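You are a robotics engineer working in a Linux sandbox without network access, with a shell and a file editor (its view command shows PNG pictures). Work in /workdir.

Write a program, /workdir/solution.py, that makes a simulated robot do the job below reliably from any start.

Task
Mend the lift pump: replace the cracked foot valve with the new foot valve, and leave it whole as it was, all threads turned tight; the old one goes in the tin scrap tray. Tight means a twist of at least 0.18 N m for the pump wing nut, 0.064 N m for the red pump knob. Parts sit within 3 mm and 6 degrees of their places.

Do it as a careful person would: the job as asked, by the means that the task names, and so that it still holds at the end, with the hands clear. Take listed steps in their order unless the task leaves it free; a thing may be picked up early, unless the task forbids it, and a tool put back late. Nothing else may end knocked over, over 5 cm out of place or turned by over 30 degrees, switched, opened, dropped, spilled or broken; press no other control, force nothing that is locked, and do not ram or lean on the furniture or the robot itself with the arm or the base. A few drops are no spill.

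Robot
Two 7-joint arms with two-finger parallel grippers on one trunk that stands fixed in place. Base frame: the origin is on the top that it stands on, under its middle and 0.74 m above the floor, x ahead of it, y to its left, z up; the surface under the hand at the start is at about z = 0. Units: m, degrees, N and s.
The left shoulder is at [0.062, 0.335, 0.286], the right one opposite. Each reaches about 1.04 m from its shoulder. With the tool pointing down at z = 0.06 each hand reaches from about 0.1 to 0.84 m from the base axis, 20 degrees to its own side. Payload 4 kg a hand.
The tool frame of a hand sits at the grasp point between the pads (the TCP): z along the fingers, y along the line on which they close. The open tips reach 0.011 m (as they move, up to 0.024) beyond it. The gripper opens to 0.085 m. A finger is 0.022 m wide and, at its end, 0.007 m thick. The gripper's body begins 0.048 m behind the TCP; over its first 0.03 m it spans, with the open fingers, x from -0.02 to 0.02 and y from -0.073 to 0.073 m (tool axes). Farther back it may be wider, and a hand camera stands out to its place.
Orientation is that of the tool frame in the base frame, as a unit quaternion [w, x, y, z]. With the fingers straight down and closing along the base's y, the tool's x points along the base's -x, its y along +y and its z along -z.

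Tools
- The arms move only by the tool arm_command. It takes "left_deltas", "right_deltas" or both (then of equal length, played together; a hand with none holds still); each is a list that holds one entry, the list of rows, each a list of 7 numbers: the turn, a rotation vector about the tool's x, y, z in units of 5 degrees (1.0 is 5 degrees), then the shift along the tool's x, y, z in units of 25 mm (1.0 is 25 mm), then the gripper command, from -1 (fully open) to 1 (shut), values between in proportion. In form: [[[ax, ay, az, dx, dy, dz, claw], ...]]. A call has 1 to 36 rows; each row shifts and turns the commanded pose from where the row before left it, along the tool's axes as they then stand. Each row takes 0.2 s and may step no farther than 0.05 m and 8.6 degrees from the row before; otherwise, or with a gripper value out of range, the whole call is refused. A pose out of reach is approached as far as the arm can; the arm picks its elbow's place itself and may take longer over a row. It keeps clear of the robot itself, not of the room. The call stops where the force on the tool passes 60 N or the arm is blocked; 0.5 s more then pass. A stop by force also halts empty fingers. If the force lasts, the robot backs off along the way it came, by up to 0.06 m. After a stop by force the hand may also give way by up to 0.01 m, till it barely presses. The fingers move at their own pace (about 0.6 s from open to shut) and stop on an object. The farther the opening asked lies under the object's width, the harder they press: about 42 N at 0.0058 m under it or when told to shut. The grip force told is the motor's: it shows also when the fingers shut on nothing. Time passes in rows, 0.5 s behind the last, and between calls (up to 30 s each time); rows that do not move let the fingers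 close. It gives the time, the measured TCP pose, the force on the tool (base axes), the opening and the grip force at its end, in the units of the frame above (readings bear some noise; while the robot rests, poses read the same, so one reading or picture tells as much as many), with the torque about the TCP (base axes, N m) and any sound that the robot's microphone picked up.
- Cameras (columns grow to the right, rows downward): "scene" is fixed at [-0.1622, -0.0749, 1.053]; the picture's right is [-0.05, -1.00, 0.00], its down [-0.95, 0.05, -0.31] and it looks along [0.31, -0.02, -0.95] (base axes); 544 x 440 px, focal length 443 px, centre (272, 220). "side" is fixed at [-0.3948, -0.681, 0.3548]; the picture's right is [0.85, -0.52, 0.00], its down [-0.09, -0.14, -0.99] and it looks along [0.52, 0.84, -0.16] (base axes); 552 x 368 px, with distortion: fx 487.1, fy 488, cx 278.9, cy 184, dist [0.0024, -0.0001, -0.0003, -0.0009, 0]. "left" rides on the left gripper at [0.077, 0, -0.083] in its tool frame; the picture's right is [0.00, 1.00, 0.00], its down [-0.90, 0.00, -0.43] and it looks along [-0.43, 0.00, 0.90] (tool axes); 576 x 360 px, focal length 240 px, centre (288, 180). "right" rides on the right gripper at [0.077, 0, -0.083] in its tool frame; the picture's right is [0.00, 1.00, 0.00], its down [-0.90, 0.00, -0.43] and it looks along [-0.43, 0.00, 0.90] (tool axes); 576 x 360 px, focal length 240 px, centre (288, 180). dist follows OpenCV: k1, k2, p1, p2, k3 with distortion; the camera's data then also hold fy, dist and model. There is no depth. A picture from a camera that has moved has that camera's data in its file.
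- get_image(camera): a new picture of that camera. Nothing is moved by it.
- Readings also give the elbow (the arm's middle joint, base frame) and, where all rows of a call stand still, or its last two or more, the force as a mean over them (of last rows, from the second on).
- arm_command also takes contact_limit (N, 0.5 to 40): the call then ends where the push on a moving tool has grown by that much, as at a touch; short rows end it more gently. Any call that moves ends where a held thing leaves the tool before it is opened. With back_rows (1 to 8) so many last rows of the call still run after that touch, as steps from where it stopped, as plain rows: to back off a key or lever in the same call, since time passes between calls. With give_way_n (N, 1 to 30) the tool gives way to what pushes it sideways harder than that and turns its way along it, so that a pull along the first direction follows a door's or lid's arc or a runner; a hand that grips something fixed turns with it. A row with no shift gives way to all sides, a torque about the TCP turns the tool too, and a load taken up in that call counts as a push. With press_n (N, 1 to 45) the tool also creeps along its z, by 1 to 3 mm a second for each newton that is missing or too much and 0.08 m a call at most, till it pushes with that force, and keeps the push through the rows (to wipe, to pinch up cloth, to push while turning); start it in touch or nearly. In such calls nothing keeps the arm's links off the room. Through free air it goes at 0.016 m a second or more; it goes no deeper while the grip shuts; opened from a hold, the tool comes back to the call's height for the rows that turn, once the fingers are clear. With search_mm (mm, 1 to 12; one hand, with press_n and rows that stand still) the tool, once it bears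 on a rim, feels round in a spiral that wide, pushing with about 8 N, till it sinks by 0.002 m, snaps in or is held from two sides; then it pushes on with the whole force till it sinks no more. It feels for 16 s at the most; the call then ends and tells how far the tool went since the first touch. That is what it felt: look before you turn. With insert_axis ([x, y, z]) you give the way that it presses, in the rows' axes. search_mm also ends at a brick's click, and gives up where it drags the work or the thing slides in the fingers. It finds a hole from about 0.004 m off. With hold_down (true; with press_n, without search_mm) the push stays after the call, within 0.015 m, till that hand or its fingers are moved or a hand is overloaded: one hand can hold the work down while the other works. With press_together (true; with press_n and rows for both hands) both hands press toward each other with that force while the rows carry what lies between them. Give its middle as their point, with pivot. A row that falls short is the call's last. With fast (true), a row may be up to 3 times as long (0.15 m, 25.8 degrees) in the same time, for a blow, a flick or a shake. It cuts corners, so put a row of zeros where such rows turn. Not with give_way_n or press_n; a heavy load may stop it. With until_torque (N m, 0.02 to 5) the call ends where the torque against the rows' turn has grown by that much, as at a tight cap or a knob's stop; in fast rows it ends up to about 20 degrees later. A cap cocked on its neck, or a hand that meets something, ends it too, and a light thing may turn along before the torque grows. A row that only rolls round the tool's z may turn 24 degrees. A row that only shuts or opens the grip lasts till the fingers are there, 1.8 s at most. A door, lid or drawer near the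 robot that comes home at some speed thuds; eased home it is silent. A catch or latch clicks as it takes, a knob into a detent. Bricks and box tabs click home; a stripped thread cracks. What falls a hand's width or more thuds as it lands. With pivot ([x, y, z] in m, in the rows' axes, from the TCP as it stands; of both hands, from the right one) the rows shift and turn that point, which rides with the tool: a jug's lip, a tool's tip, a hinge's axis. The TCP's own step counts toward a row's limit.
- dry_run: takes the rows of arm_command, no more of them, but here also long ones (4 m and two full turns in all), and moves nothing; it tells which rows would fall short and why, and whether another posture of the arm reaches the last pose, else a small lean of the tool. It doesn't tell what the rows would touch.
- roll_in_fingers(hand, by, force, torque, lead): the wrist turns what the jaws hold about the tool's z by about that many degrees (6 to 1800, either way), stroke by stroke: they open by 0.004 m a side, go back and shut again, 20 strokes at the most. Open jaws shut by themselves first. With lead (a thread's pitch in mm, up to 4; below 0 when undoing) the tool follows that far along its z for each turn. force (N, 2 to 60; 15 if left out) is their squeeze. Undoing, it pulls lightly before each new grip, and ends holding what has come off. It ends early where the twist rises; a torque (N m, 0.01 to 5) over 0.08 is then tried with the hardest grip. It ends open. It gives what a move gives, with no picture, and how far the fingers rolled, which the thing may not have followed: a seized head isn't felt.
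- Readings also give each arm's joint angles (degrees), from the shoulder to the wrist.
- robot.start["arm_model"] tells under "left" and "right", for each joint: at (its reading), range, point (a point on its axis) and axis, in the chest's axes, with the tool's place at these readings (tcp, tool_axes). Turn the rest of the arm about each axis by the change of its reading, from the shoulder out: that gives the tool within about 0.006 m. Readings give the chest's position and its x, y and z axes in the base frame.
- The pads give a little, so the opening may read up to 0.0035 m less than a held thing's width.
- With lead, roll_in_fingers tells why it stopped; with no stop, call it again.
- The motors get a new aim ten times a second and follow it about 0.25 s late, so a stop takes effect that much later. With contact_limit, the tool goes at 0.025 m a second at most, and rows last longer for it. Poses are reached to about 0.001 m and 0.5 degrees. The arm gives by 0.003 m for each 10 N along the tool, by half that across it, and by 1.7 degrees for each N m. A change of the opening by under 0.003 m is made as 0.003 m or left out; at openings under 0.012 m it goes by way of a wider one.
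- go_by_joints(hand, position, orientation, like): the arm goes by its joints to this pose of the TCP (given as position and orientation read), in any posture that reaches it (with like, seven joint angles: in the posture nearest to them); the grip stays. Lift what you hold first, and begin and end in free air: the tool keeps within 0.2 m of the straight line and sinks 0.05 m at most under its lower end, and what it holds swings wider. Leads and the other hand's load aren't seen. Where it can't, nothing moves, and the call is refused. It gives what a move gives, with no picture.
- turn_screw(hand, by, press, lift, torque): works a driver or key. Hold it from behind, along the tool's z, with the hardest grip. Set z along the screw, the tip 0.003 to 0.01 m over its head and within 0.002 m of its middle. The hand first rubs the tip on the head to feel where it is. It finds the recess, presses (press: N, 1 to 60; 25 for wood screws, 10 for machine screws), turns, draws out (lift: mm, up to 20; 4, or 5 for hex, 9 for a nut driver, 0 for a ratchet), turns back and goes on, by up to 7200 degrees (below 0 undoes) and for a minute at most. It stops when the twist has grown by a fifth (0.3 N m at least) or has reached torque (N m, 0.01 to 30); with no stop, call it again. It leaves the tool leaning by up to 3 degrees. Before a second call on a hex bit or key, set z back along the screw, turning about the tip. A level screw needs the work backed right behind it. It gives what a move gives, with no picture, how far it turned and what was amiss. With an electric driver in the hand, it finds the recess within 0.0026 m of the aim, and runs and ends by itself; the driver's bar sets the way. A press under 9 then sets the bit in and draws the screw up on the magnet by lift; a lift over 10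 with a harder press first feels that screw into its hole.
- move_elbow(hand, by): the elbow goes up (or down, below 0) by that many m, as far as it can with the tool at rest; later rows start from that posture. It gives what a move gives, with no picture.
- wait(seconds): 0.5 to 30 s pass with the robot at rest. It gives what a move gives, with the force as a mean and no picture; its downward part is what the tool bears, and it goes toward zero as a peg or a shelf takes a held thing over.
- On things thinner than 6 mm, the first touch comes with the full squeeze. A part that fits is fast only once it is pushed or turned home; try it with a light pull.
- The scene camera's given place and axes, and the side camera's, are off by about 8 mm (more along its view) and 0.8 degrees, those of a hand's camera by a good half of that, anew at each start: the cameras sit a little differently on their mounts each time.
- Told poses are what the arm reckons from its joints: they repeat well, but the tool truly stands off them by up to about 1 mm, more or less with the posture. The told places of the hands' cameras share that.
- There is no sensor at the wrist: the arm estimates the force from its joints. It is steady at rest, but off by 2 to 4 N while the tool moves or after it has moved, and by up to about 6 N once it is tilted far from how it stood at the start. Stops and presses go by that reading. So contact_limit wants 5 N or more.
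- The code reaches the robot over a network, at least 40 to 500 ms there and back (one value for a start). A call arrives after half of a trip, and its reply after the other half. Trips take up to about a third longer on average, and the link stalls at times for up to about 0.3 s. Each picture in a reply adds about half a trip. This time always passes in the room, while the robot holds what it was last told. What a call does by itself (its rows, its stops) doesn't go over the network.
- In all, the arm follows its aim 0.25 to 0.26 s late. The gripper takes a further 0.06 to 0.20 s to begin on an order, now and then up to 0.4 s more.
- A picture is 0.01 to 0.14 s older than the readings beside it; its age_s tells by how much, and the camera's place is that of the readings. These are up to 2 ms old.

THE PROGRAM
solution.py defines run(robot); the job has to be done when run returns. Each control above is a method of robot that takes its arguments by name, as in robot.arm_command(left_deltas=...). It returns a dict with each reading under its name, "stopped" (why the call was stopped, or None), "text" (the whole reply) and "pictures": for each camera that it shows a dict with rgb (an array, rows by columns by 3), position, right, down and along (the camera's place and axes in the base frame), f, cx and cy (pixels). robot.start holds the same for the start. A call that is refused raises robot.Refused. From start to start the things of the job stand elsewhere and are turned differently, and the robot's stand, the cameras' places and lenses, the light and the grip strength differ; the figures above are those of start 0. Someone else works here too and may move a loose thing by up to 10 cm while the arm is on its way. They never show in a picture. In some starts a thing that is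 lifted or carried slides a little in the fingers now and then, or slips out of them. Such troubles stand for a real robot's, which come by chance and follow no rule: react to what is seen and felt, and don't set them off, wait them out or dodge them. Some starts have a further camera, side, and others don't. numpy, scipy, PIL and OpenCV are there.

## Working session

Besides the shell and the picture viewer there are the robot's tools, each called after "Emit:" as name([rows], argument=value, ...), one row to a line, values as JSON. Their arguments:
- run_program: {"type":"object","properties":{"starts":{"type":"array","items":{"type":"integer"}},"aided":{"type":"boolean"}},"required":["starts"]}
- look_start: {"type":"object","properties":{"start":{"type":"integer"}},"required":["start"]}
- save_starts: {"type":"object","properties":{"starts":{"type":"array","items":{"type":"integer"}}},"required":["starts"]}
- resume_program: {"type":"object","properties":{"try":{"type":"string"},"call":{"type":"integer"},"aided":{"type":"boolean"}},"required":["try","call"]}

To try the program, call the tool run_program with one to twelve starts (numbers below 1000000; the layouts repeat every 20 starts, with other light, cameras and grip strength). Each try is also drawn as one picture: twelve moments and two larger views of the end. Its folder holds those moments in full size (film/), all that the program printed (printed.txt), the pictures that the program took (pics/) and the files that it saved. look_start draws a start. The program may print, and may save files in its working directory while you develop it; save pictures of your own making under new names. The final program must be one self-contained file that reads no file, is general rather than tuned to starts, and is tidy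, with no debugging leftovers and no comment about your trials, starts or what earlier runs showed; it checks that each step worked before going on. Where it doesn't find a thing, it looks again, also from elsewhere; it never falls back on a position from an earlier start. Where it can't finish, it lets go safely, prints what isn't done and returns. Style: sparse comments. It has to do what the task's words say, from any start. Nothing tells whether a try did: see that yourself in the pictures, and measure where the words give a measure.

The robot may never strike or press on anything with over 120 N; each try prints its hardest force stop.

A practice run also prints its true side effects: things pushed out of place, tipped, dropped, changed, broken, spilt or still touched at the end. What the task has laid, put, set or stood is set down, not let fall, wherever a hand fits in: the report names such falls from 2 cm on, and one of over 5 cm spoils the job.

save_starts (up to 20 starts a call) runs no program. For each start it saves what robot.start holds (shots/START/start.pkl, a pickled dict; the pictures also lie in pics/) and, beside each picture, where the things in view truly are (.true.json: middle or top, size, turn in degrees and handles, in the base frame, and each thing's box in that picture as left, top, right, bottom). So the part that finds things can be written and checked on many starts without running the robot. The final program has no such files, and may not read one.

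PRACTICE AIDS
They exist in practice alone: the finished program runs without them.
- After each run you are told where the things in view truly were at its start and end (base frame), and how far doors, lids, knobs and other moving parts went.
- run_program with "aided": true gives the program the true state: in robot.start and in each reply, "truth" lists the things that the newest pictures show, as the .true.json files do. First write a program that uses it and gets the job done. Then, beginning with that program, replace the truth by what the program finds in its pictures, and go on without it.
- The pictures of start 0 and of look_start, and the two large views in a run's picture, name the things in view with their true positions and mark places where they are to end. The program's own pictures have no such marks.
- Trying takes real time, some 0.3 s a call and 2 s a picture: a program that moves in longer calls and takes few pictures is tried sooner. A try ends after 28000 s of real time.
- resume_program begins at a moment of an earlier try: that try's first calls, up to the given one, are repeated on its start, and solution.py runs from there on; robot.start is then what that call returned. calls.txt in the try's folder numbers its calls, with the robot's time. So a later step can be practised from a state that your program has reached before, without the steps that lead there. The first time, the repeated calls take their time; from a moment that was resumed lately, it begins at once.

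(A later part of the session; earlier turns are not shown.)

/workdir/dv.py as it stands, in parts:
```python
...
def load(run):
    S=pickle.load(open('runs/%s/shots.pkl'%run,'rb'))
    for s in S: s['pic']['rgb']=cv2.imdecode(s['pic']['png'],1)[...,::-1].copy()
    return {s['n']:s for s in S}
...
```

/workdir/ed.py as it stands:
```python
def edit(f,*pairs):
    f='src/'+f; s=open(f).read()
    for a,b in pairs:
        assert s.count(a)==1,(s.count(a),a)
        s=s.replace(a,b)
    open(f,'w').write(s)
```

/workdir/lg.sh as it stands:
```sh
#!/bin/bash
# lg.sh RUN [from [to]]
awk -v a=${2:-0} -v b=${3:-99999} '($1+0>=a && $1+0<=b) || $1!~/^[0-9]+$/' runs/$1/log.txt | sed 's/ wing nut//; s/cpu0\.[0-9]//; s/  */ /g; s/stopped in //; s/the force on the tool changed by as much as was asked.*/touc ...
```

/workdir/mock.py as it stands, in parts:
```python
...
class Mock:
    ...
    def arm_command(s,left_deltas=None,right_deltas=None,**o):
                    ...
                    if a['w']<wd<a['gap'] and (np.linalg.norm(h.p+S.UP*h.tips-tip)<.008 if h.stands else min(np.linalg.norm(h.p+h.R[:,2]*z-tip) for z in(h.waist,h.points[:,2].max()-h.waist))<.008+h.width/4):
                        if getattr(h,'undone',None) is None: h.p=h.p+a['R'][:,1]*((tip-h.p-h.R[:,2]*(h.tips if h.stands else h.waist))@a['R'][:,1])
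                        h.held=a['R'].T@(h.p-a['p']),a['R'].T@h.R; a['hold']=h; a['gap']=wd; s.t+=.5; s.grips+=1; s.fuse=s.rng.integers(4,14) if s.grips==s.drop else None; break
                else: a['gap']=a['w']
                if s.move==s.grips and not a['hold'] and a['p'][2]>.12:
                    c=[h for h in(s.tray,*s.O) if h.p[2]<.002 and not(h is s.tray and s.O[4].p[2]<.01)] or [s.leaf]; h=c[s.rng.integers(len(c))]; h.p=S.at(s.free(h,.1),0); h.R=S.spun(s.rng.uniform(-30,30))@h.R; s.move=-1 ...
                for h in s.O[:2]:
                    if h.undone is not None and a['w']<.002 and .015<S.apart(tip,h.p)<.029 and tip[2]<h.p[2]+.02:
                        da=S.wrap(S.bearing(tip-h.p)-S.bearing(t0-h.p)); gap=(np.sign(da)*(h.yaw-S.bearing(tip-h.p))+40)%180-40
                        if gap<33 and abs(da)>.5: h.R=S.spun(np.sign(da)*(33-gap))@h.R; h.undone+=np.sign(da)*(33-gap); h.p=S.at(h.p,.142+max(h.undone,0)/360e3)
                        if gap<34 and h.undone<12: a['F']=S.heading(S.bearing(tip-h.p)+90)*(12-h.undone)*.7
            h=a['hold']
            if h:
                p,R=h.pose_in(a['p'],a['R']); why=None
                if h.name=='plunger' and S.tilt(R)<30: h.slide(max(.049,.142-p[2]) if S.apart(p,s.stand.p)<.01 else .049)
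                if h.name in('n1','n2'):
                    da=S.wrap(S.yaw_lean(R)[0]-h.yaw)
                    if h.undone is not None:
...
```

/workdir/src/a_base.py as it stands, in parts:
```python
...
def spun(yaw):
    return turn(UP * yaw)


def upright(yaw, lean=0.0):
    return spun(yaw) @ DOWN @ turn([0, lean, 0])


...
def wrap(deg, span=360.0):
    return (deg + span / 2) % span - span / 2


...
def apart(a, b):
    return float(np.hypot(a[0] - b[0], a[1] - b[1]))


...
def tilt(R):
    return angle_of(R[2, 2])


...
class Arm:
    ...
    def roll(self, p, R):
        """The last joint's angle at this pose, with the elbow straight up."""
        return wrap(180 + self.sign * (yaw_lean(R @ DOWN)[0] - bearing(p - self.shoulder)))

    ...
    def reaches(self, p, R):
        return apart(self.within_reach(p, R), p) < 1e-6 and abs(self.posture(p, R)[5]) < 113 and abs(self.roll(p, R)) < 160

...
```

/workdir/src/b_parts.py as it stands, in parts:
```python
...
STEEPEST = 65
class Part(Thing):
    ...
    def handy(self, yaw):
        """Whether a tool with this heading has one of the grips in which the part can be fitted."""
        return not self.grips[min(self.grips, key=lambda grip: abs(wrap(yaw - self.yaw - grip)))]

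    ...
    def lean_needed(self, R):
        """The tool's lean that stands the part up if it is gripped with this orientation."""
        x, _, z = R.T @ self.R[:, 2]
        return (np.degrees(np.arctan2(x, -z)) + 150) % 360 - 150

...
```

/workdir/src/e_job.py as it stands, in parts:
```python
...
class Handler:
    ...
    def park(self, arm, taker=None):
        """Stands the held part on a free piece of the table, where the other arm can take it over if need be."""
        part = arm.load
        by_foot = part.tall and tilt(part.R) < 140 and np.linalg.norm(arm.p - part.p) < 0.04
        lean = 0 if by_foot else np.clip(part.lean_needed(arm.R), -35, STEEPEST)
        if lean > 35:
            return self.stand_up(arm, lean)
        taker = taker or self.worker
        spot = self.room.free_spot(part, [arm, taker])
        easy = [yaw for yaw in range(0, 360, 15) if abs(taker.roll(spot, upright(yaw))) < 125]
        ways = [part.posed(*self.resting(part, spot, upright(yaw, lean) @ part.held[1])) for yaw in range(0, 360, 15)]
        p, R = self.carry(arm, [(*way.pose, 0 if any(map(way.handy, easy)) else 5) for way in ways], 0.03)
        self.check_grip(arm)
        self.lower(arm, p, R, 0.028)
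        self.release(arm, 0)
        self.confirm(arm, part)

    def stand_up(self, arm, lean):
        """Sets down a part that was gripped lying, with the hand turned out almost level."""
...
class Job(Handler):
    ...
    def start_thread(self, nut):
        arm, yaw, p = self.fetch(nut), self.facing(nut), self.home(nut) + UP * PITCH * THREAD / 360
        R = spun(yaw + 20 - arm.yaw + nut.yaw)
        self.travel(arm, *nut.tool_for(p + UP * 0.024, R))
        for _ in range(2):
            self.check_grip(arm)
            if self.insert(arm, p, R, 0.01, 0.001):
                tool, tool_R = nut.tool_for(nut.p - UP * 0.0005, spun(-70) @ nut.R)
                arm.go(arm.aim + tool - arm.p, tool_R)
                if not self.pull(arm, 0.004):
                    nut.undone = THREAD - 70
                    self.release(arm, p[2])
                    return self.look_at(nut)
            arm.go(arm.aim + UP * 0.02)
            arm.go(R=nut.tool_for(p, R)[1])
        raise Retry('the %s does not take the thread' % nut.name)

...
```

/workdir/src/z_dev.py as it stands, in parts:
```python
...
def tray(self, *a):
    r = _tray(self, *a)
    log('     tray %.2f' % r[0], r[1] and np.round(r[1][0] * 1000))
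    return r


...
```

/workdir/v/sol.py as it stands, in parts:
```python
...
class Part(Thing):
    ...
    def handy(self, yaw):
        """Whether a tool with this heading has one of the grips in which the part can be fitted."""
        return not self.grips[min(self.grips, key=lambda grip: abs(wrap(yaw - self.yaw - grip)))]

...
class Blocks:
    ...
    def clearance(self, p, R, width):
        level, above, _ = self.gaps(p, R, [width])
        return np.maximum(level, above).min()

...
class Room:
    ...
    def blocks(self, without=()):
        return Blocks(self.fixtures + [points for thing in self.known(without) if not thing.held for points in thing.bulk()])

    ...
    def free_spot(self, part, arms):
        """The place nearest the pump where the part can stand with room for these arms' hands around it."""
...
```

```bash
cd /workdir; python3 knob.py 037; python3 knob.py 034 | head -60; cat > knob2.py <<'EOF'
import pickle, sys, glob
for d in sorted(glob.glob('runs/%s*'%sys.argv[1])):
    S=pickle.load(open(d+'/shots.pkl','rb')); last=None; out=[]; prev=''
    for s in S:
        if 'check_grip plunger' in s['tag']: break
        T={o['name']:o for o in s['truth'] if 'centre' in o}
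        v=[(T[n]['yaw']%360,[round(c*1000) for c in T[n]['centre'][:2]]) for n in('pump plunger','red pump knob') if n in T]
        if v!=last and len(v)==2: out.append((s['n'],s['tag'][:14],v)); last=v
    print(d,out)
EOF
python3 knob2.py 039; python3 knob2.py 037
```

```text
runs/037_start202
   162  -> cover_is_down plunger [('barrel', -91.0, [191, 4]), ('p knob', -90.0, [209, 4])]
   167 cover_is_down plunger -> examine plunger [('barrel', -91.0, [191, 4]), ('p knob', -90.0, [211, 5])]
   178 examine plunger -> examine first wing nut [('barrel', -91.0, [191, 5]), ('p knob', -90.0, [211, 5])]
runs/037_start203
   182  -> cover_is_down plunger [('barrel', 178.0, [455, 109]), ('p knob', 179.0, [455, 90])]
runs/037_start205
   228  -> cover_is_down plunger [('barrel', -92.0, [191, 5]), ('p knob', -90.0, [210, 4])]
   233 cover_is_down plunger -> examine plunger [('barrel', -92.0, [191, 5]), ('p knob', -90.0, [210, 5])]
runs/037_start209
   179  -> cover_is_down plunger [('barrel', -92.0, [190, 5]), ('p knob', -90.0, [209, 4])]
   184 cover_is_down plunger -> examine plunger [('barrel', -92.0, [190, 5]), ('p knob', -90.0, [210, 5])]
runs/034_start1
   243  -> cover_is_down plunger [('barrel', 102.0, [192, 50]), ('p knob', -90.0, [211, 55])]
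   260 examine plunger -> examine first wing nut [('barrel', 102.0, [192, 50]), ('p knob', -88.0, [211, 55])]
runs/034_start11
   207  -> cover_is_down plunger [('barrel', -91.0, [191, 4]), ('p knob', -90.0, [208, 4])]
   212 cover_is_down plunger -> examine plunger [('barrel', -91.0, [191, 4]), ('p knob', -90.0, [211, 4])]
runs/034_start12
   193  -> cover_is_down plunger [('barrel', -92.0, [191, 6]), ('p knob', -90.0, [210, 5])]
   198 cover_is_down plunger -> examine plunger [('barrel', -92.0, [191, 6]), ('p knob', -90.0, [210, 6])]
runs/034_start16
   198  -> cover_is_down plunger [('barrel', -91.0, [240, 105]), ('p knob', -90.0, [261, 104])]
   203 cover_is_down plunger -> examine plunger [('barrel', -91.0, [240, 105]), ('p knob', -90.0, [260, 105])]
runs/034_start2
   264  -> cover_is_down plunger [('barrel', -91.0, [191, 4]), ('p knob', -91.0, [210, 6])]
   281 examine plunger -> examine first wing nut [('barrel', -91.0, [191, 4]), ('p knob', -91.0, [211, 4])]
runs/034_start3
   189  -> cover_is_down plunger [('barrel', -179.0, [454, 109]), ('p knob', -180.0, [455, 91])]
   194 cover_is_down plunger -> examine plunger [('barrel', -179.0, [454, 109]), ('p knob', -180.0, [455, 90])]
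runs/034_start5
   248  -> cover_is_down plunger [('barrel', -90.0, [190, 5]), ('p knob', -89.0, [209, 5])]
   253 cover_is_down plunger -> examine plunger [('barrel', -90.0, [190, 5]), ('p knob', -89.0, [210, 6])]
runs/034_start8
   207  -> cover_is_down plunger [('barrel', -92.0, [240, 154]), ('p knob', -90.0, [261, 154])]
   224 examine plunger -> examine first wing nut [('barrel', -92.0, [240, 154]), ('p knob', -92.0, [261, 154])]
runs/039_start202 [(5, 'survey ', [(270.0, [210, 5]), (270.0, [210, 5])])]
runs/039_start203 [(8, 'survey ', [(180.0, [455, 90]), (180.0, [455, 90])])]
runs/039_start207 [(5, 'survey ', [(180.0, [455, 90]), (180.0, [455, 90])])]
runs/039_start208 [(5, 'survey ', [(270.0, [260, 155]), (270.0, [260, 155])])]
runs/039_start210 [(5, 'survey ', [(180.0, [355, 90]), (180.0, [355, 90])])]
runs/039_start213 [(5, 'survey ', [(270.0, [210, 55]), (270.0, [210, 55])])]
runs/037_start202 [(5, 'survey ', [(270.0, [210, 5]), (270.0, [210, 5])])]
runs/037_start203 [(8, 'survey ', [(180.0, [455, 90]), (180.0, [455, 90])])]
runs/037_start205 [(5, 'survey ', [(270.0, [210, 5]), (270.0, [210, 5])])]
runs/037_start209 [(5, 'survey ', [(270.0, [210, 5]), (270.0, [210, 5])])]
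```

```bash
cd /workdir; export OMP_NUM_THREADS=1 OPENBLAS_NUM_THREADS=1; cat > /tmp/e.py <<'EOF'
from ed import edit
edit('e_job.py',("R = spun(yaw + 20 - arm.yaw + nut.yaw)","R = spun(yaw + 28 - arm.yaw + nut.yaw)"))
EOF
PYTHONPATH=/workdir python3 /tmp/e.py; W=170 ./lg.sh 039_start207 | awk '/step 7/{p=1} /step 8/{p=0} p' | head -50; (time python3 mock.py "range(20)") 2>&1 | tail -25
```

```text
139 278s == step 7 seat barrel
142 282s match 0.94 of 1 barrel
142 282s examine 1.0 barrel [649.1 180.6 0. ] y-171 t0 ERR [0.1 0.9 0. ] dy0.8 (true y-172 t0) | l g75.6 F[0 2 2] 
145 288s grip barrel [649.1 180.6 0. ] y-171 t0 ERR [0.1 0.9 0. ] dy0.8 (true y-172 t0) | l g50.1 F[0 1 4] 
146 289s pull 1.0 barrel [649. 179.9 7.6] y-171 t0 ERR [0.2 0.3 7.5] dy0.6 (true y-172 t0) | l g50.1 F[ 1 2 -2] 
150 294s match 0.95 of 1 barrel
150 294s check_grip barrel [456.7 90.8 72.4] y-178 t0 ERR [ 0.9 0.4 -0.7] dy3.2 (true y179 t0) | l g50.1 F[ 0 0 -2] 
152 298s stop: row 1 (left): touch
152 298s lower 0.0074 barrel [454.9 90.2 37.4] y180 t0 ERR [ -0.3 -0.5 -35.5] dy0.8 (true y179 t0) | l g49.6 F[2 1 0] 
154 317s insert 1.0 barrel [452.8 87.1 30.5] y179 t1 ERR [ -2.3 -3. -42.7] dy0.5 (true y179 t0) | l g48.7 F[3 0 4] 
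156 320s release barrel [452.8 87.1 30. ] y179 t0 ERR [ -2. -3.4 -43. ] dy0.5 (true y179 t0) | l g75.6 F[1 2 2] 
157 320s match 0.84 of 1 barrel
157 320s examine 1.0 barrel [454.9 90.6 30. ] y-172 t0 ERR [0.2 1. 0. ] dy1.0 (true y-173 t0) | l g75.6 F[1 2 2] 
160 325s recover | l g85.1 F[1 3 2] 
163 327s match 0.87 of 1 barrel
163 327s examine 1.0 barrel [454.6 91.1 30. ] y-172 t0 ERR [0. 1.4 0. ] dy0.6 (true y-173 t0) | l g75.3 F[ 2 3 -1] 
166 333s grip barrel [454.6 91.1 30. ] y-172 t0 ERR [0. 1.4 0. ] dy0.6 (true y-173 t0) | l g50.1 F[0 0 3] 
167 334s pull 1.0 barrel [453.7 91.3 38. ] y-172 t0 ERR [-0.8 1.7 8. ] dy0.7 (true y-173 t0) | l g50.1 F[ 0 0 -3] 
171 337s match 0.94 of 1 barrel
171 337s check_grip barrel [454.7 89.4 73.3] y-179 t1 ERR [ 0.2 0.5 -1. ] dy2.2 (true y179 t1) | l g50.1 F[ 1 2 -5] 
173 341s stop: row 1 (left): touch
173 341s lower -0.0005 barrel [454.9 91.4 29.5] y-180 t0 ERR [ -0.2 1.8 -44.5] dy1.0 (true y179 t1) | l g50.1 F[ 0 2 -2] 
173 341s insert 1.0 barrel [454.9 91.4 29.5] y-180 t0 ERR [ -0.2 1.8 -44.5] dy1.0 (true y179 t1) | l g50.1 F[ 0 2 -2] 
175 344s release barrel [454.9 91.4 30. ] y-180 t0 ERR [ -0.1 1.9 -44. ] dy1.0 (true y179 t1) | l g75.6 F[2 1 2] 
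176 344s match 0.83 of 1 barrel
176 344s examine 1.0 barrel [454.2 91. 30. ] y178 t0 ERR [-0.3 0.5 -0. ] dy0.4 (true y178 t0) | l g75.6 F[2 1 2] 
1 ['n1 loose', 'n2 loose'] t431 p39 c226 g10 10s   
0 ['n1 loose', 'n2 loose'] t427 p39 c226 g10 10s   
2 ['n1 loose', 'n2 loose'] t433 p39 c226 g10 9s   
3 ['n1 loose', 'n2 loose'] t443 p42 c239 g11 10s   
4 ['n1 loose', 'n2 loose'] t433 p39 c226 g10 12s   
5 ['n1 loose', 'n2 loose'] t482 p45 c253 g11 13s   
6 ['n1 loose', 'n2 loose'] t449 p42 c239 g11 10s   
7 ['n1 loose', 'n2 loose'] t423 p39 c226 g10 9s   
8 ['n1 loose', 'n2 loose'] t447 p42 c239 g11 12s   
9 ['n1 loose', 'n2 loose'] t444 p42 c239 g11 12s   
11 ['n1 loose', 'n2 loose'] t454 p42 c239 g11 10s   
10 ['n1 loose', 'n2 loose'] t418 p39 c226 g10 16s   
12 ['n1 loose', 'n2 loose'] t451 p42 c240 g11 11s   
13 ['n1 loose', 'n2 loose'] t491 p45 c253 g11 12s   
14 ['n1 loose', 'n2 loose'] t444 p42 c239 g11 11s   
15 ['n1 loose', 'n2 loose'] t453 p42 c239 g11 11s   
16 ['n1 loose', 'n2 loose'] t484 p45 c253 g11 11s   
17 ['n1 loose', 'n2 loose'] t435 p39 c226 g10 9s   
18 ['n1 loose', 'n2 loose'] t424 p39 c226 g10 10s   
19 ['n1 loose', 'n2 loose'] t430 p39 c226 g10 10s   

real	1m51.930s
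user	3m31.088s
sys	0m5.791s
```

```bash
cd /workdir; export OMP_NUM_THREADS=1 OPENBLAS_NUM_THREADS=1; python3 - <<'EOF'
s=open('mock.py').read()
s=s.replace("if gap<33 and abs(da)>.5: h.R=","if gap<33 and abs(da)>.5 and 'v' in s.trouble and h.undone<100: print('wing moved',h.name,round(h.undone),'da %.1f gap %.1f'%(da,gap))\n                        if gap<33 and abs(da)>.5: h.R=")
open('mock.py','w').write(s)
EOF
python3 mock.py "[0]" v | tail -12; sed -i 's/-S.bearing(tip-h.p))+40)%180-40/-S.bearing(tip-h.p))+20)%180-20/' mock.py; python3 mock.py "range(20)" dsm 2>&1 | cut -c1-260
```

```text
wing moved n1 2 da -19.9 gap 13.1
wing moved n1 -18 da -8.0 gap 16.4
wing moved n1 -34 da 5.0 gap -38.0
wing moved n2 82 da -19.8 gap 13.2
wing moved n2 62 da -20.0 gap 13.0
wing moved n2 42 da -19.7 gap 13.3
wing moved n2 23 da -20.1 gap 12.9
wing moved n2 3 da -20.0 gap 13.0
wing moved n2 -17 da -8.0 gap 16.9
wing moved n2 -34 da 5.0 gap -38.0
The pump is mended.
0 ['n1 loose', 'n2 loose'] t427 p39 c226 g10 10s   
1 OK t450 p44 c236 g10 11s  ['moved n1[0.05 0.16 0.  ]'] 
0 OK t495 p48 c260 g11 12s  ['drop n1 89', 'moved barrel[-0.42  0.14  0.  ]'] the first wing nut slipped out | 
2 OK t482 p49 c257 g11 14s  ['drop old 0', 'moved n2[0.13 0.05 0.  ]'] the cracked valve slipped out | 
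3 OK t620 p70 c342 g15 20s ['hit l scrap tray t185'] ['drop barrel 89', 'moved n2[ 0.11 -0.18  0.  ]'] the barrel slipped out | the cover does not go home | 
4 OK t531 p56 c282 g12 21s  ['moved plunger[0.23 0.02 0.  ]', 'drop plunger 89'] the plunger slipped out | 
5 ['n1', 'n2', 'plunger', 'barrel', 'n1 loose', 'n2 loose'] t449 p55 c263 g14 16s ['hit r scrap tray t186'] ['drop barrel 89', 'moved plunger[-0.31  0.11  0.  ]'] the barrel slipped out | Stopped, as the barrel cannot be gripped straight. 
7 OK t450 p44 c238 g10 10s  ['moved n2[-0.01 -0.1   0.  ]'] 
6 OK t496 p52 c269 g12 12s  ['drop new 0', 'moved n1[0.04 0.16 0.  ]'] the new valve slipped out | 
9 OK t535 p56 c297 g14 15s ['hit r scrap tray t184'] ['moved barrel[0.28 0.05 0.  ]', 'drop n2 117'] the second wing nut slipped out | 
8 ['n1', 'n2', 'plunger', 'barrel', 'new', 'n1 loose', 'n2 loose'] t490 p59 c273 g12 19s ['hit r scrap tray t184'] ['drop new 112', 'moved plunger[ 0.27 -0.04  0.  ]'] the new valve slipped out | Stopped, as the new valve cannot be gripped straight. 
11 OK t473 p47 c249 g11 11s  ['moved n2[-0.15  0.19  0.  ]'] 
10 OK t564 p62 c308 g13 21s  ['drop barrel 89', 'moved n1[-0.02  0.09  0.  ]'] the barrel slipped out | 
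12 OK t648 p69 c343 g14 22s ['reach right t170', 'hit r scrap tray t278'] ['drop plunger 89', 'moved n1[-0.06  0.11  0.  ]'] the plunger slipped out | 
13 OK t593 p63 c312 g13 21s ['rammed plunger t139', 'hit r old t186', 'hit r scrap tray t272', 'reach right t334'] ['drop barrel 89', 'moved plunger[0.51 0.07 0.  ]'] the barrel slipped out | 
14 OK t572 p56 c303 g13 12s  ['drop n2 89', 'moved leaflet[0.05 0.46 0.  ]'] the second wing nut slipped out | 
15 OK t517 p50 c266 g11 15s  ['moved plunger[0.32 0.03 0.  ]'] 
16 OK t556 p58 c297 g13 18s  ['drop n1 0', 'moved n2[0.12 0.16 0.  ]'] the first wing nut slipped out | 
17 ['n1', 'n2', 'n1 loose', 'n2 loose'] t580 p75 c334 g15 27s  ['moved n1[0.05 0.18 0.  ]', 'drop n1 117'] the first wing nut slipped out | Stopped, as the first wing nut cannot be gripped straight. 
18 OK t517 p55 c282 g12 19s  ['moved n2[0.01 0.17 0.  ]', 'drop n2 89'] the second wing nut slipped out | 
19 OK t519 p52 c275 g12 21s  ['drop plunger 89', 'moved plunger[0.49 0.35 0.  ]'] the plunger slipped out | 
```

```bash
cd /workdir; export OMP_NUM_THREADS=1 OPENBLAS_NUM_THREADS=1; cat > t18.py <<'EOF'
import sys, mock, numpy as np
S=mock.S
def tr(name):
    f=getattr(S.Job,name)
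    def g(self,*a,**k):
        r=f(self,*a,**k)
        part=next((x for x in a if isinstance(x,S.Thing)),None)
        arm=self.active
        if name=='take': print('take',part.name,arm.side,'worker',self.worker.side,'stood',part.stood,'handy',part.handy(arm.yaw),'tilt %.0f'%S.tilt(arm.aim_R@S.DOWN),'p',np.round(part.p,3),'ptilt %.0f'%S.tilt(part.R))
        elif name in('stand_up','park'): print('  ',name)
        return r
    setattr(S.Job,name,g)
for n in('take','park','stand_up'): tr(n)
for n in map(int,sys.argv[1:]): mock.one((n,'dsm',True))
EOF
python3 t18.py 5 8 17 | cut -c1-200 | grep -v "take first\|take second" | head -90;  python3 t18.py 17 | tail -16 | cut -c1-200
```

```text
   park
   park
take plunger right worker right stood True handy True tilt 0 p [0.21  0.005 0.14 ] ptilt 0
   park
take barrel right worker right stood True handy True tilt 0 p [0.21  0.005 0.072] ptilt 0
   park
take cracked valve right worker right stood True handy True tilt 0 p [0.21  0.005 0.105] ptilt 0
take new valve left worker right stood True handy True tilt 0 p [ 0.063 -0.11   0.033] ptilt 0
   park
take new valve right worker right stood True handy True tilt 0 p [ 0.33  -0.01   0.033] ptilt 0
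take barrel right worker right stood True handy True tilt 0 p [ 0.375 -0.31   0.033] ptilt 0
Trying again: the barrel slipped out
take barrel left worker right stood False handy False tilt 25 p [ 0.317 -0.314  0.121] ptilt 90
   stand_up
   park
take barrel right worker right stood True handy False tilt 0 p [ 0.392 -0.372  0.033] ptilt 0
   park
take barrel right worker right stood True handy False tilt 0 p [ 0.375 -0.31   0.033] ptilt 0
   park
take barrel right worker right stood True handy False tilt 0 p [ 0.375 -0.31   0.033] ptilt 0
   park
take barrel right worker right stood True handy False tilt 0 p [ 0.375 -0.31   0.033] ptilt 0
   park
take barrel right worker right stood True handy False tilt 0 p [ 0.375 -0.31   0.033] ptilt 0
   park
Stopped, as the barrel cannot be gripped straight. Not done: put in the barrel; put on the plunger and cover; tighten the first wing nut; tighten the second wing nut; take the hand away.
5 ['n1', 'n2', 'plunger', 'barrel', 'n1 loose', 'n2 loose'] t449 p55 c263 g14 18s ['hit r scrap tray t186'] ['drop barrel 89', 'moved plunger[-0.31  0.11  0.  ]'] 
   park
   park
take plunger right worker right stood True handy True tilt 0 p [0.26  0.155 0.14 ] ptilt 0
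   park
take barrel right worker right stood True handy True tilt 0 p [0.26  0.155 0.072] ptilt 0
   park
take cracked valve right worker right stood True handy True tilt 0 p [0.26  0.155 0.105] ptilt 0
take new valve right worker right stood True handy True tilt 10 p [ 0.23  -0.228  0.033] ptilt 0
Trying again: the new valve slipped out
take new valve right worker right stood False handy True tilt 12 p [ 0.307 -0.107  0.151] ptilt 112
   stand_up
   park
take new valve right worker right stood False handy True tilt 0 p [ 0.64  -0.284  0.05 ] ptilt 112
   stand_up
   park
take new valve right worker right stood False handy True tilt 0 p [ 0.64  -0.284  0.05 ] ptilt 112
   stand_up
   park
take new valve right worker right stood False handy True tilt 0 p [ 0.643 -0.284  0.05 ] ptilt 112
   stand_up
   park
take new valve right worker right stood False handy True tilt 0 p [ 0.64  -0.284  0.05 ] ptilt 112
   stand_up
   park
take new valve right worker right stood False handy True tilt 0 p [ 0.64  -0.284  0.05 ] ptilt 112
   stand_up
   park
Stopped, as the new valve cannot be gripped straight. Not done: put in the new valve; put in the barrel; put on the plunger and cover; tighten the first wing nut; tighten the second wing nut; take the
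8 ['n1', 'n2', 'plunger', 'barrel', 'new', 'n1 loose', 'n2 loose'] t490 p59 c273 g12 17s ['hit r scrap tray t184'] ['drop new 112', 'moved plunger[ 0.27 -0.04  0.  ]'] 
   park
   park
take plunger right worker right stood True handy True tilt 0 p [0.21  0.105 0.14 ] ptilt 0
   park
take barrel right worker right stood True handy True tilt 0 p [0.21  0.105 0.072] ptilt 0
   park
take cracked valve right worker right stood True handy True tilt 0 p [0.21  0.105 0.105] ptilt 0
take new valve right worker right stood True handy True tilt 0 p [ 0.344 -0.344  0.033] ptilt 0
take barrel right worker right stood True handy True tilt 0 p [0.36  0.195 0.033] ptilt 0
take plunger right worker right stood True handy True tilt 0 p [ 0.255 -0.105  0.033] ptilt 0
Trying again: the first wing nut slipped out
   stand_up
   park
   stand_up
   park
   stand_up
   park
   stand_up
   park
   stand_up
   park
   stand_up
   park
Stopped, as the first wing nut cannot be gripped straight. Not done: tighten the first wing nut; tighten the second wing nut; take the hand away.
17 ['n1', 'n2', 'n1 loose', 'n2 loose'] t580 p75 c334 g15 25s  ['moved n1[0.05 0.18 0.  ]', 'drop n1 117'] 
   stand_up
   park
take first wing nut right worker right stood False handy False tilt 25 p [ 0.636 -0.235  0.045] ptilt 117
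   stand_up
   park
take first wing nut right worker right stood False handy False tilt 25 p [ 0.634 -0.234  0.045] ptilt 117
   stand_up
   park
take first wing nut right worker right stood False handy False tilt 25 p [ 0.634 -0.234  0.045] ptilt 117
   stand_up
   park
take first wing nut right worker right stood False handy False tilt 25 p [ 0.635 -0.234  0.045] ptilt 117
   stand_up
   park
Stopped, as the first wing nut cannot be gripped straight. Not done: tighten the first wing nut; tighten the second wing nut; take the hand away.
17 ['n1', 'n2', 'n1 loose', 'n2 loose'] t580 p75 c334 g15 23s  ['moved n1[0.05 0.18 0.  ]', 'drop n1 117'] 
```

```bash
cd /workdir; export OMP_NUM_THREADS=1 OPENBLAS_NUM_THREADS=1; cat > t19.py <<'EOF'
import sys, mock, numpy as np
S=mock.S
f=S.Job.take
def g(self,part,liked=None):
    if part.name=='barrel' and part.seen and part.stands:
        print('barrel',part.p.round(3),'yaw %.0f'%part.yaw,part.grips)
        B=self.room.blocks([part]); a=self.worker
        for y in part.grips:
            R=S.upright(part.yaw+y); p=part.p+S.UP*(part.tips+S.TIP)
            print('   ',y,'roll %.0f'%a.roll(p,R),a.reaches(p,R),'free %.3f'%B.clearance(p,R,part.opening))
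    return f(self,part,liked)
S.Job.take=g
mock.one((5,'dsm',True))
EOF
python3 t19.py | cut -c1-200 | head -48
```

```text
barrel [0.21  0.005 0.03 ] yaw -90 {35: 0, 145: 6, -35: 8, -145: 8, 0: 8, 180: 14}
    35 roll 58 True free 0.024
    145 roll 168 False free 0.024
    -35 roll -12 True free 0.024
    -145 roll -122 True free 0.024
    0 roll 23 True free 0.038
    180 roll -157 True free 0.038
barrel [ 0.375 -0.31   0.   ] yaw -141 {35: 0, 145: 6, -35: 8, -145: 8, 0: 8, 180: 14}
    35 roll 70 True free 0.039
    145 roll 180 False free 0.055
    -35 roll -0 True free 0.055
    -145 roll -110 True free 0.087
    0 roll 35 True free 0.034
    180 roll -145 True free 0.075
Trying again: the barrel slipped out
barrel [ 0.392 -0.372 -0.   ] yaw -47 {35: 0, 145: 6, -35: 8, -145: 8, 0: 8, 180: 14}
    35 roll 175 False free 0.105
    145 roll -75 True free 0.132
    -35 roll 105 True free 0.080
    -145 roll -5 True free 0.105
    0 roll 140 True free 0.110
    180 roll -40 True free 0.117
barrel [ 0.375 -0.31   0.   ] yaw -25 {35: 0, 145: 6, -35: 8, -145: 8, 0: 8, 180: 14}
    35 roll -175 False free 0.058
    145 roll -65 True free 0.067
    -35 roll 115 True free 0.067
    -145 roll 5 True free 0.058
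    0 roll 150 True free 0.051
    180 roll -30 True free 0.051
barrel [ 0.375 -0.31   0.   ] yaw -25 {35: 0, 145: 6, -35: 8, -145: 8, 0: 8, 180: 14}
    35 roll -175 False free 0.058
    145 roll -65 True free 0.067
    -35 roll 115 True free 0.067
    -145 roll 5 True free 0.058
    0 roll 150 True free 0.051
    180 roll -30 True free 0.051
barrel [ 0.375 -0.31   0.   ] yaw -25 {35: 0, 145: 6, -35: 8, -145: 8, 0: 8, 180: 14}
    35 roll -175 False free 0.058
    145 roll -65 True free 0.067
    -35 roll 115 True free 0.067
    -145 roll 5 True free 0.058
    0 roll 150 True free 0.051
    180 roll -30 True free 0.051
barrel [ 0.375 -0.31   0.   ] yaw -25 {35: 0, 145: 6, -35: 8, -145: 8, 0: 8, 180: 14}
    35 roll -175 False free 0.058
    145 roll -65 True free 0.067
    -35 roll 115 True free 0.067
    -145 roll 5 True free 0.058
```

```bash
cd /workdir; export OMP_NUM_THREADS=1 OPENBLAS_NUM_THREADS=1; cat > /tmp/e.py <<'EOF'
from ed import edit
edit('b_parts.py',("return not self.grips[min(self.grips, key=lambda grip: abs(wrap(yaw - self.yaw - grip)))]",
"return any(abs(wrap(yaw - self.yaw - grip)) < 10 for grip, cost in self.grips.items() if not cost)"))
edit('e_job.py',
('''        """Stands the held part on a free piece of the table, where the other arm can take it over if need be."""
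        part = arm.load
        by_foot = part.tall and tilt(part.R) < 140 and np.linalg.norm(arm.p - part.p) < 0.04
        lean = 0 if by_foot else np.clip(part.lean_needed(arm.R), -35, STEEPEST)
        if lean > 35:
            return self.stand_up(arm, lean)
        taker = taker or self.worker
        spot = self.room.free_spot(part, [arm, taker])
''','''        """Stands the held part on a free piece of the table for the next grip, or lays it there if this grip can't right it."""
        part, taker = arm.load, taker or self.worker
        spot, needed = self.room.free_spot(part, [arm, taker]), part.lean_needed(arm.R)
        by_foot = part.tall and np.linalg.norm(arm.p - part.p) < 0.04
        awkward = by_foot or needed > STEEPEST + 30 and apart(part.p, spot) > 0.05
        lean = 0 if awkward and tilt(part.R) < 140 else np.clip(needed, -35, STEEPEST)
        if lean > 35:
            return self.stand_up(arm, lean)
'''))
EOF
PYTHONPATH=/workdir python3 /tmp/e.py; timeout 570 python3 mock.py "range(50)" dsm 2>&1 | cut -c1-240 > v/mock1.txt; grep -c " OK " v/mock1.txt; grep -v " OK " v/mock1.txt; grep " OK " v/mock1.txt | awk '{t=substr($3,2)+0; if (t>640) print}'
```

```text
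47
29 ['n1', 'n2', 'plunger', 'barrel', 'new', 'n1 loose', 'n2 loose'] t375 p47 c240 g13 17s  ['moved n1[-0.    0.19  0.  ]', 'drop new 112'] the new valve slipped out | the new valve is not in its place | the new valve is not in its place | t
39 ['old'] t463 p44 c246 g11 14s ['hit r body t202'] ['drop old 180', 'moved scrap tray[-0.28  0.09  0.  ]'] the cracked valve slipped out | 
45 ['new'] t587 p61 c314 g13 22s ['hit r scrap tray t185'] ['moved plunger[-0.31  0.12  0.  ]', 'drop new 112'] the new valve slipped out | 
5 OK t702 p73 c373 g16 19s ['hit r scrap tray t186', 'rammed plunger t491'] ['drop barrel 89', 'moved plunger[-0.31  0.11  0.  ]'] the barrel slipped out | the cover does not go home | the plunger did not come up: the arm falls short | 
21 OK t738 p87 c405 g17 26s ['hit r scrap tray t187'] ['drop new 180', 'moved plunger[-0.32  0.15  0.  ]'] the new valve slipped out | 
33 OK t702 p78 c377 g16 21s ['hit r scrap tray t227'] ['drop n2 117', 'moved barrel[0.48 0.12 0.  ]'] the second wing nut slipped out | 
46 OK t709 p81 c391 g17 25s ['rammed plunger t332'] ['moved plunger[0.23 0.03 0.  ]', 'drop n1 117'] the cover does not go home | the plunger did not come up: the arm falls short | the first wing nut slipped out | 
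```

```bash
cd /workdir; export OMP_NUM_THREADS=1 OPENBLAS_NUM_THREADS=1; cat > t18.py <<'EOF'
import sys, mock, numpy as np
S=mock.S
M=[None]
_i=mock.Mock.__init__
def init(s,*a): _i(s,*a); M[0]=s
mock.Mock.__init__=init
want=sys.argv[1]
def true(part):
    o=M[0].O[{'new valve':5,'cracked valve':4,'barrel':3,'plunger':2,'first wing nut':0,'second wing nut':1}[part.name]]
    return 'TRUE %s t%.0f'%(np.round(o.p,3),S.tilt(o.R))
def tr(name):
    f=getattr(S.Job,name)
    def g(self,*a,**k):
        part=next((x for x in a if isinstance(x,S.Thing)),None) or next((x.load for x in a if isinstance(x,S.Arm)),None)
        r=f(self,*a,**k)
        if part and want in part.name: print('%.0f'%M[0].t,name,r if isinstance(r,(bool,np.bool_)) else '',part.name,self.active.side,'tool t%.0f'%S.tilt(self.active.aim_R@S.DOWN),np.round(part.p,3),'t%.0f'%S.tilt(part.R),true(part))
        return r
    setattr(S.Job,name,g)
for n in('grip','release','study','examine','insert','check_grip'): tr(n)
for n in map(int,sys.argv[2:]): mock.one((n,'dsm',True)); print(M[0].tray.p)
EOF
python3 t18.py new 45 29 | cut -c1-170 | head -64; python3 t18.py cracked 39 | cut -c1-170
```

```text
216 examine True new valve left tool t0 [ 0.063 -0.11   0.   ] t0 TRUE [ 0.063 -0.11   0.   ] t0
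221 grip  new valve left tool t0 [ 0.063 -0.11   0.   ] t0 TRUE [ 0.063 -0.11   0.   ] t0
Trying again: the new valve slipped out
242 study True new valve left tool t0 [ 0.173 -0.127  0.016] t112 TRUE [ 0.173 -0.128  0.017] t112
245 examine True new valve left tool t12 [ 0.173 -0.128  0.016] t112 TRUE [ 0.173 -0.128  0.017] t112
250 grip  new valve left tool t12 [ 0.173 -0.128  0.016] t112 TRUE [ 0.174 -0.128  0.017] t112
254 check_grip  new valve left tool t0 [ 0.33  -0.01   0.046] t100 TRUE [ 0.33  -0.01   0.046] t100
259 release  new valve left tool t0 [ 0.33 -0.01  0.  ] t0 TRUE [ 0.33  -0.01   0.017] t112
272 study True new valve left tool t0 [ 0.324 -0.015  0.   ] t0 TRUE [ 0.33  -0.01   0.017] t112
286 examine True new valve right tool t0 [ 0.323 -0.017  0.   ] t0 TRUE [ 0.33  -0.01   0.017] t112
291 grip  new valve right tool t0 [ 0.323 -0.017  0.   ] t0 TRUE [ 0.33  -0.009  0.017] t112
296 check_grip  new valve right tool t0 [0.21  0.005 0.056] t0 TRUE [0.216 0.014 0.073] t112
298 insert True new valve right tool t0 [0.21  0.005 0.03 ] t0 TRUE [0.216 0.014 0.047] t112
300 release  new valve right tool t0 [0.21  0.005 0.03 ] t0 TRUE [0.216 0.014 0.047] t112
300 examine True new valve right tool t0 [0.209 0.006 0.03 ] t0 TRUE [0.216 0.014 0.047] t112
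The pump is mended.
45 ['new'] t587 p61 c314 g13 22s ['hit r scrap tray t185'] ['moved plunger[-0.31  0.12  0.  ]', 'drop new 112'] 
[0.16  0.197 0.   ]
190 examine True new valve right tool t10 [ 0.199 -0.187  0.   ] t0 TRUE [ 0.199 -0.187  0.   ] t0
195 grip  new valve right tool t10 [ 0.199 -0.187  0.   ] t0 TRUE [ 0.199 -0.187 -0.   ] t0
Trying again: the new valve slipped out
216 study True new valve right tool t0 [ 0.299 -0.011  0.   ] t0 TRUE [ 0.306 -0.017  0.017] t112
219 examine True new valve right tool t0 [ 0.296 -0.015  0.   ] t0 TRUE [ 0.306 -0.017  0.017] t112
224 grip  new valve right tool t0 [ 0.296 -0.015  0.   ] t0 TRUE [ 0.309 -0.025  0.017] t112
228 check_grip  new valve right tool t0 [0.21  0.005 0.056] t0 TRUE [0.227 0.    0.073] t112
230 insert True new valve right tool t0 [0.21  0.005 0.03 ] t0 TRUE [0.226 0.    0.047] t112
232 release  new valve right tool t0 [0.21  0.005 0.03 ] t0 TRUE [0.226 0.    0.047] t112
232 examine True new valve right tool t0 [ 0.217 -0.001  0.03 ] t0 TRUE [0.226 0.    0.047] t112
Trying again: the new valve is not in its place
237 examine True new valve right tool t0 [ 0.217 -0.001  0.03 ] t0 TRUE [0.226 0.    0.047] t112
242 grip  new valve right tool t0 [ 0.217 -0.001  0.03 ] t0 TRUE [ 0.233 -0.006  0.047] t112
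246 check_grip  new valve right tool t0 [0.21  0.005 0.056] t0 TRUE [ 0.226 -0.     0.073] t112
249 insert True new valve right tool t0 [0.21  0.005 0.03 ] t0 TRUE [ 0.226 -0.     0.047] t112
251 release  new valve right tool t0 [0.21  0.005 0.03 ] t0 TRUE [ 0.226 -0.     0.047] t112
251 examine True new valve right tool t0 [ 0.217 -0.001  0.03 ] t0 TRUE [ 0.226 -0.     0.047] t112
Trying again: the new valve is not in its place
256 examine True new valve right tool t0 [ 0.216 -0.001  0.03 ] t0 TRUE [ 0.226 -0.     0.047] t112
261 grip  new valve right tool t0 [ 0.216 -0.001  0.03 ] t0 TRUE [ 0.233 -0.006  0.047] t112
265 check_grip  new valve right tool t0 [0.21  0.005 0.056] t0 TRUE [ 0.226 -0.     0.073] t112
267 insert True new valve right tool t0 [0.21  0.005 0.03 ] t0 TRUE [ 0.226 -0.     0.047] t112
269 release  new valve right tool t0 [0.21  0.005 0.03 ] t0 TRUE [ 0.226 -0.     0.047] t112
269 examine True new valve right tool t0 [ 0.216 -0.002  0.03 ] t0 TRUE [ 0.226 -0.     0.047] t112
Trying again: the new valve is not in its place
274 examine True new valve right tool t0 [ 0.216 -0.001  0.03 ] t0 TRUE [ 0.226 -0.     0.047] t112
279 grip  new valve right tool t0 [ 0.216 -0.001  0.03 ] t0 TRUE [ 0.232 -0.007  0.047] t112
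283 check_grip  new valve right tool t0 [0.21  0.005 0.056] t0 TRUE [ 0.226 -0.     0.073] t112
285 insert True new valve right tool t0 [0.21  0.005 0.03 ] t0 TRUE [ 0.226 -0.     0.047] t112
287 release  new valve right tool t0 [0.21  0.005 0.03 ] t0 TRUE [ 0.226 -0.     0.047] t112
287 examine True new valve right tool t0 [ 0.217 -0.001  0.03 ] t0 TRUE [ 0.226 -0.     0.047] t112
Trying again: the new valve is not in its place
292 examine True new valve right tool t0 [ 0.216 -0.001  0.03 ] t0 TRUE [ 0.226 -0.     0.047] t112
297 grip  new valve right tool t0 [ 0.216 -0.001  0.03 ] t0 TRUE [ 0.233 -0.006  0.047] t112
301 check_grip  new valve right tool t0 [0.21  0.005 0.056] t0 TRUE [ 0.226 -0.     0.073] t112
303 insert True new valve right tool t0 [0.21  0.005 0.03 ] t0 TRUE [ 0.226 -0.     0.047] t112
305 release  new valve right tool t0 [0.21  0.005 0.03 ] t0 TRUE [ 0.226 -0.     0.047] t112
305 examine True new valve right tool t0 [ 0.216 -0.002  0.03 ] t0 TRUE [ 0.226 -0.     0.047] t112
Trying again: the new valve is not in its place
310 examine True new valve right tool t0 [ 0.216 -0.001  0.03 ] t0 TRUE [ 0.226 -0.     0.047] t112
315 grip  new valve right tool t0 [ 0.216 -0.001  0.03 ] t0 TRUE [ 0.232 -0.007  0.047] t112
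319 check_grip  new valve right tool t0 [0.21  0.005 0.056] t0 TRUE [ 0.225 -0.002  0.071] t112
327 insert False new valve right tool t0 [0.21  0.005 0.032] t0 TRUE [ 0.225 -0.002  0.047] t112
Trying again: the new valve does not go home
333 check_grip  new valve right tool t0 [0.3  0.17 0.03] t0 TRUE [0.302 0.186 0.045] t112
338 release  new valve right tool t0 [0.3  0.17 0.  ] t0 TRUE [0.303 0.186 0.017] t112
171 examine True cracked valve right tool t0 [0.26  0.105 0.03 ] t0 TRUE [0.26  0.105 0.03 ] t0
176 grip  cracked valve right tool t0 [0.26  0.105 0.03 ] t0 TRUE [0.26  0.105 0.03 ] t0
Trying again: the cracked valve slipped out
196 study True cracked valve right tool t0 [0.274 0.265 0.022] t180 TRUE [0.274 0.265 0.022] t180
204 examine True cracked valve right tool t36 [0.275 0.266 0.022] t180 TRUE [0.274 0.265 0.022] t180
209 grip  cracked valve right tool t36 [0.275 0.266 0.022] t180 TRUE [0.274 0.265 0.022] t180
214 check_grip  cracked valve right tool t0 [0.351 0.287 0.126] t144 TRUE [0.351 0.287 0.126] t143
220 release  cracked valve right tool t0 [0.353 0.287 0.004] t0 TRUE [0.353 0.287 0.021] t112
The pump is mended.
39 ['old'] t463 p44 c246 g11 14s ['hit r body t202'] ['drop old 180', 'moved scrap tray[-0.28  0.09  0.  ]'] 
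[0.3535889 0.3806104 0.       ]
```

```bash
cd /workdir; export OMP_NUM_THREADS=1 OPENBLAS_NUM_THREADS=1; grep -h "study.*valve" runs/0[23]*/log.txt | sed 's/  */ /g' | awk '{print}' | sed 's/|.*//' | cut -c1-130 | head -60; echo; for f in runs/03[4-9]*/log.txt; do awk '/release -> +new valve/{r=1} r&&/match/{m=$4} r&&/examine/{printf "%s ", m; r=0}' $f; done
```

```text
111 206s study -> 0.0 cracked valve [455.8 90.6 30. ] y-180 t0 ERR [0.8 0.6 0. ] dy0.1 (true y-180 t0) 
133 241s study -> 0.0 cracked valve [455.8 90.6 30. ] y-180 t0 ERR [0.8 0.6 0. ] dy0.1 (true y-180 t0) 
153 276s study -> 0.0 cracked valve [455.8 90.6 30. ] y-180 t0 ERR [0.8 0.6 0. ] dy0.1 (true y-180 t0) 
165 297s study -> 0.0 cracked valve [455.8 90.6 30. ] y-180 t0 ERR [0.8 0.6 0. ] dy0.1 (true y-180 t0) 
177 316s study -> 0.0 cracked valve [455.8 90.6 30. ] y-180 t0 ERR [0.8 0.6 0. ] dy0.1 (true y-180 t0) 
217 397s study -> 0.0 cracked valve [455.8 90.6 30. ] y-180 t0 ERR [0.8 0.6 0. ] dy0.1 (true y-180 t0) 
233 428s study -> 0.0 cracked valve [455.8 90.6 30. ] y-180 t0 ERR [0.8 0.6 0. ] dy0.1 (true y-180 t0) 
245 447s study -> 0.0 cracked valve [455.8 90.6 30. ] y-180 t0 ERR [0.8 0.6 0. ] dy0.1 (true y-180 t0) 
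277 512s study -> 0.0 cracked valve [455.8 90.6 30. ] y-180 t0 ERR [0.8 0.6 0. ] dy0.1 (true y-180 t0) 
141 233s study -> 1.0 new valve [286.9 -25.6 13.9] y-32 t105 ERR [ 1.1 -0.8 -1.1] dy36.6 (true y111 t112) 
184 313s study -> 1.0 new valve [605.5 532. -0. ] y-100 t0 ERR [ 0.5 -1. -0. ] dy-86.3 (true y-14 t0) 
154 267s study -> 1.0 cracked valve [161.1 4.6 15. ] y-51 t0 ERR [ -30.9 -164.4 11. ] dy68.7 (true y-120 t0) 
173 296s study -> 1.0 cracked valve [194.6 168.1 0. ] y-6 t0 ERR [ 2.6 -0.9 -4. ] dy-66.2 (true y-120 t0) 
193 327s study -> 1.0 cracked valve [194.5 167.9 -0. ] y-49 t0 ERR [ 2.5 -1.1 -4. ] dy71.1 (true y-120 t0) 
214 364s study -> 1.0 cracked valve [194.7 171.1 4. ] y-97 t0 ERR [ 2.7 -1.9 0. ] dy24.3 (true y-121 t0) 
234 394s study -> 1.0 cracked valve [160.8 4.6 15. ] y-34 t0 ERR [ -31.2 -168.4 11. ] dy87.4 (true y-121 t0) 
249 417s study -> 1.0 cracked valve [160.9 4.6 15. ] y-49 t0 ERR [ -31.1 -168.4 11. ] dy72.3 (true y-121 t0) 
264 441s study -> 1.0 cracked valve [160.8 4.6 15. ] y-78 t0 ERR [ -31.2 -168.4 11. ] dy42.8 (true y-121 t0) 
125 221s study -> 1.0 new valve [ 344.6 -344.1 -0. ] y-77 t0 ERR [ 0.6 -0.1 -0. ] dy54.5 (true y49 t0) 
155 260s study -> 1.0 new valve [211.6 104.5 37. ] y85 t174 ERR [ 2.5 -0.2 -15. ] dy80.0 (true y-175 t0) 
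173 292s study -> 1.0 new valve [211.7 104.2 37. ] y-58 t180 ERR [ 1.7 0.2 -15. ] dy-62.8 (true y-175 t0) 
198 331s study -> 1.0 new valve [211.5 104.5 36.9] y150 t173 ERR [ 1.6 -0.3 -15. ] dy-33.7 (true y-176 t0) 
235 392s study -> 1.0 new valve [211.7 104.1 37. ] y-8 t180 ERR [ 0.7 0.1 -15. ] dy-12.2 (true y-176 t0) 
141 261s study -> 1.0 new valve [323.1 141. -0. ] y-34 t0 ERR [ 1.1 1. -0. ] dy28.6 (true y-63 t0) 
196 374s study -> 1.0 new valve [ 240.2 -140.3 0. ] y-68 t0 ERR [0.2 1.7 0. ] dy-42.0 (true y-26 t0) 
132 232s study -> 1.0 cracked valve [209. 4.4 30. ] y-32 t0 ERR [-0. -0.6 0. ] dy81.0 (true y-113 t0) 
159 250s study -> 1.0 new valve [494.8 -71.9 -0. ] y-51 t0 ERR [-0.2 -0.9 -0. ] dy12.5 (true y-63 t0) 
144 236s study -> 1.0 new valve [404.9 -88.9 0. ] y-18 t0 ERR [-1.1 0.1 0. ] dy1.8 (true y-20 t0) 
167 269s study -> 1.0 new valve [405.5 -89.1 0. ] y-71 t0 ERR [-1.5 -0.1 0. ] dy-54.2 (true y-17 t0) 
163 313s study -> 1.0 new valve [339.5 192.6 0. ] y-50 t0 ERR [ 0.5 -0.4 0. ] dy-26.0 (true y156 t0) 

0.95 0.84 0.82 0.68 0.80 0.92 0.79 0.94 0.77 0.79 0.87 0.94 0.69 0.56 0.54 0.98 0.90 0.82 0.93 0.72 0.69 0.60 0.93 0.91 0.96 0.95 0.86 0.94 
```

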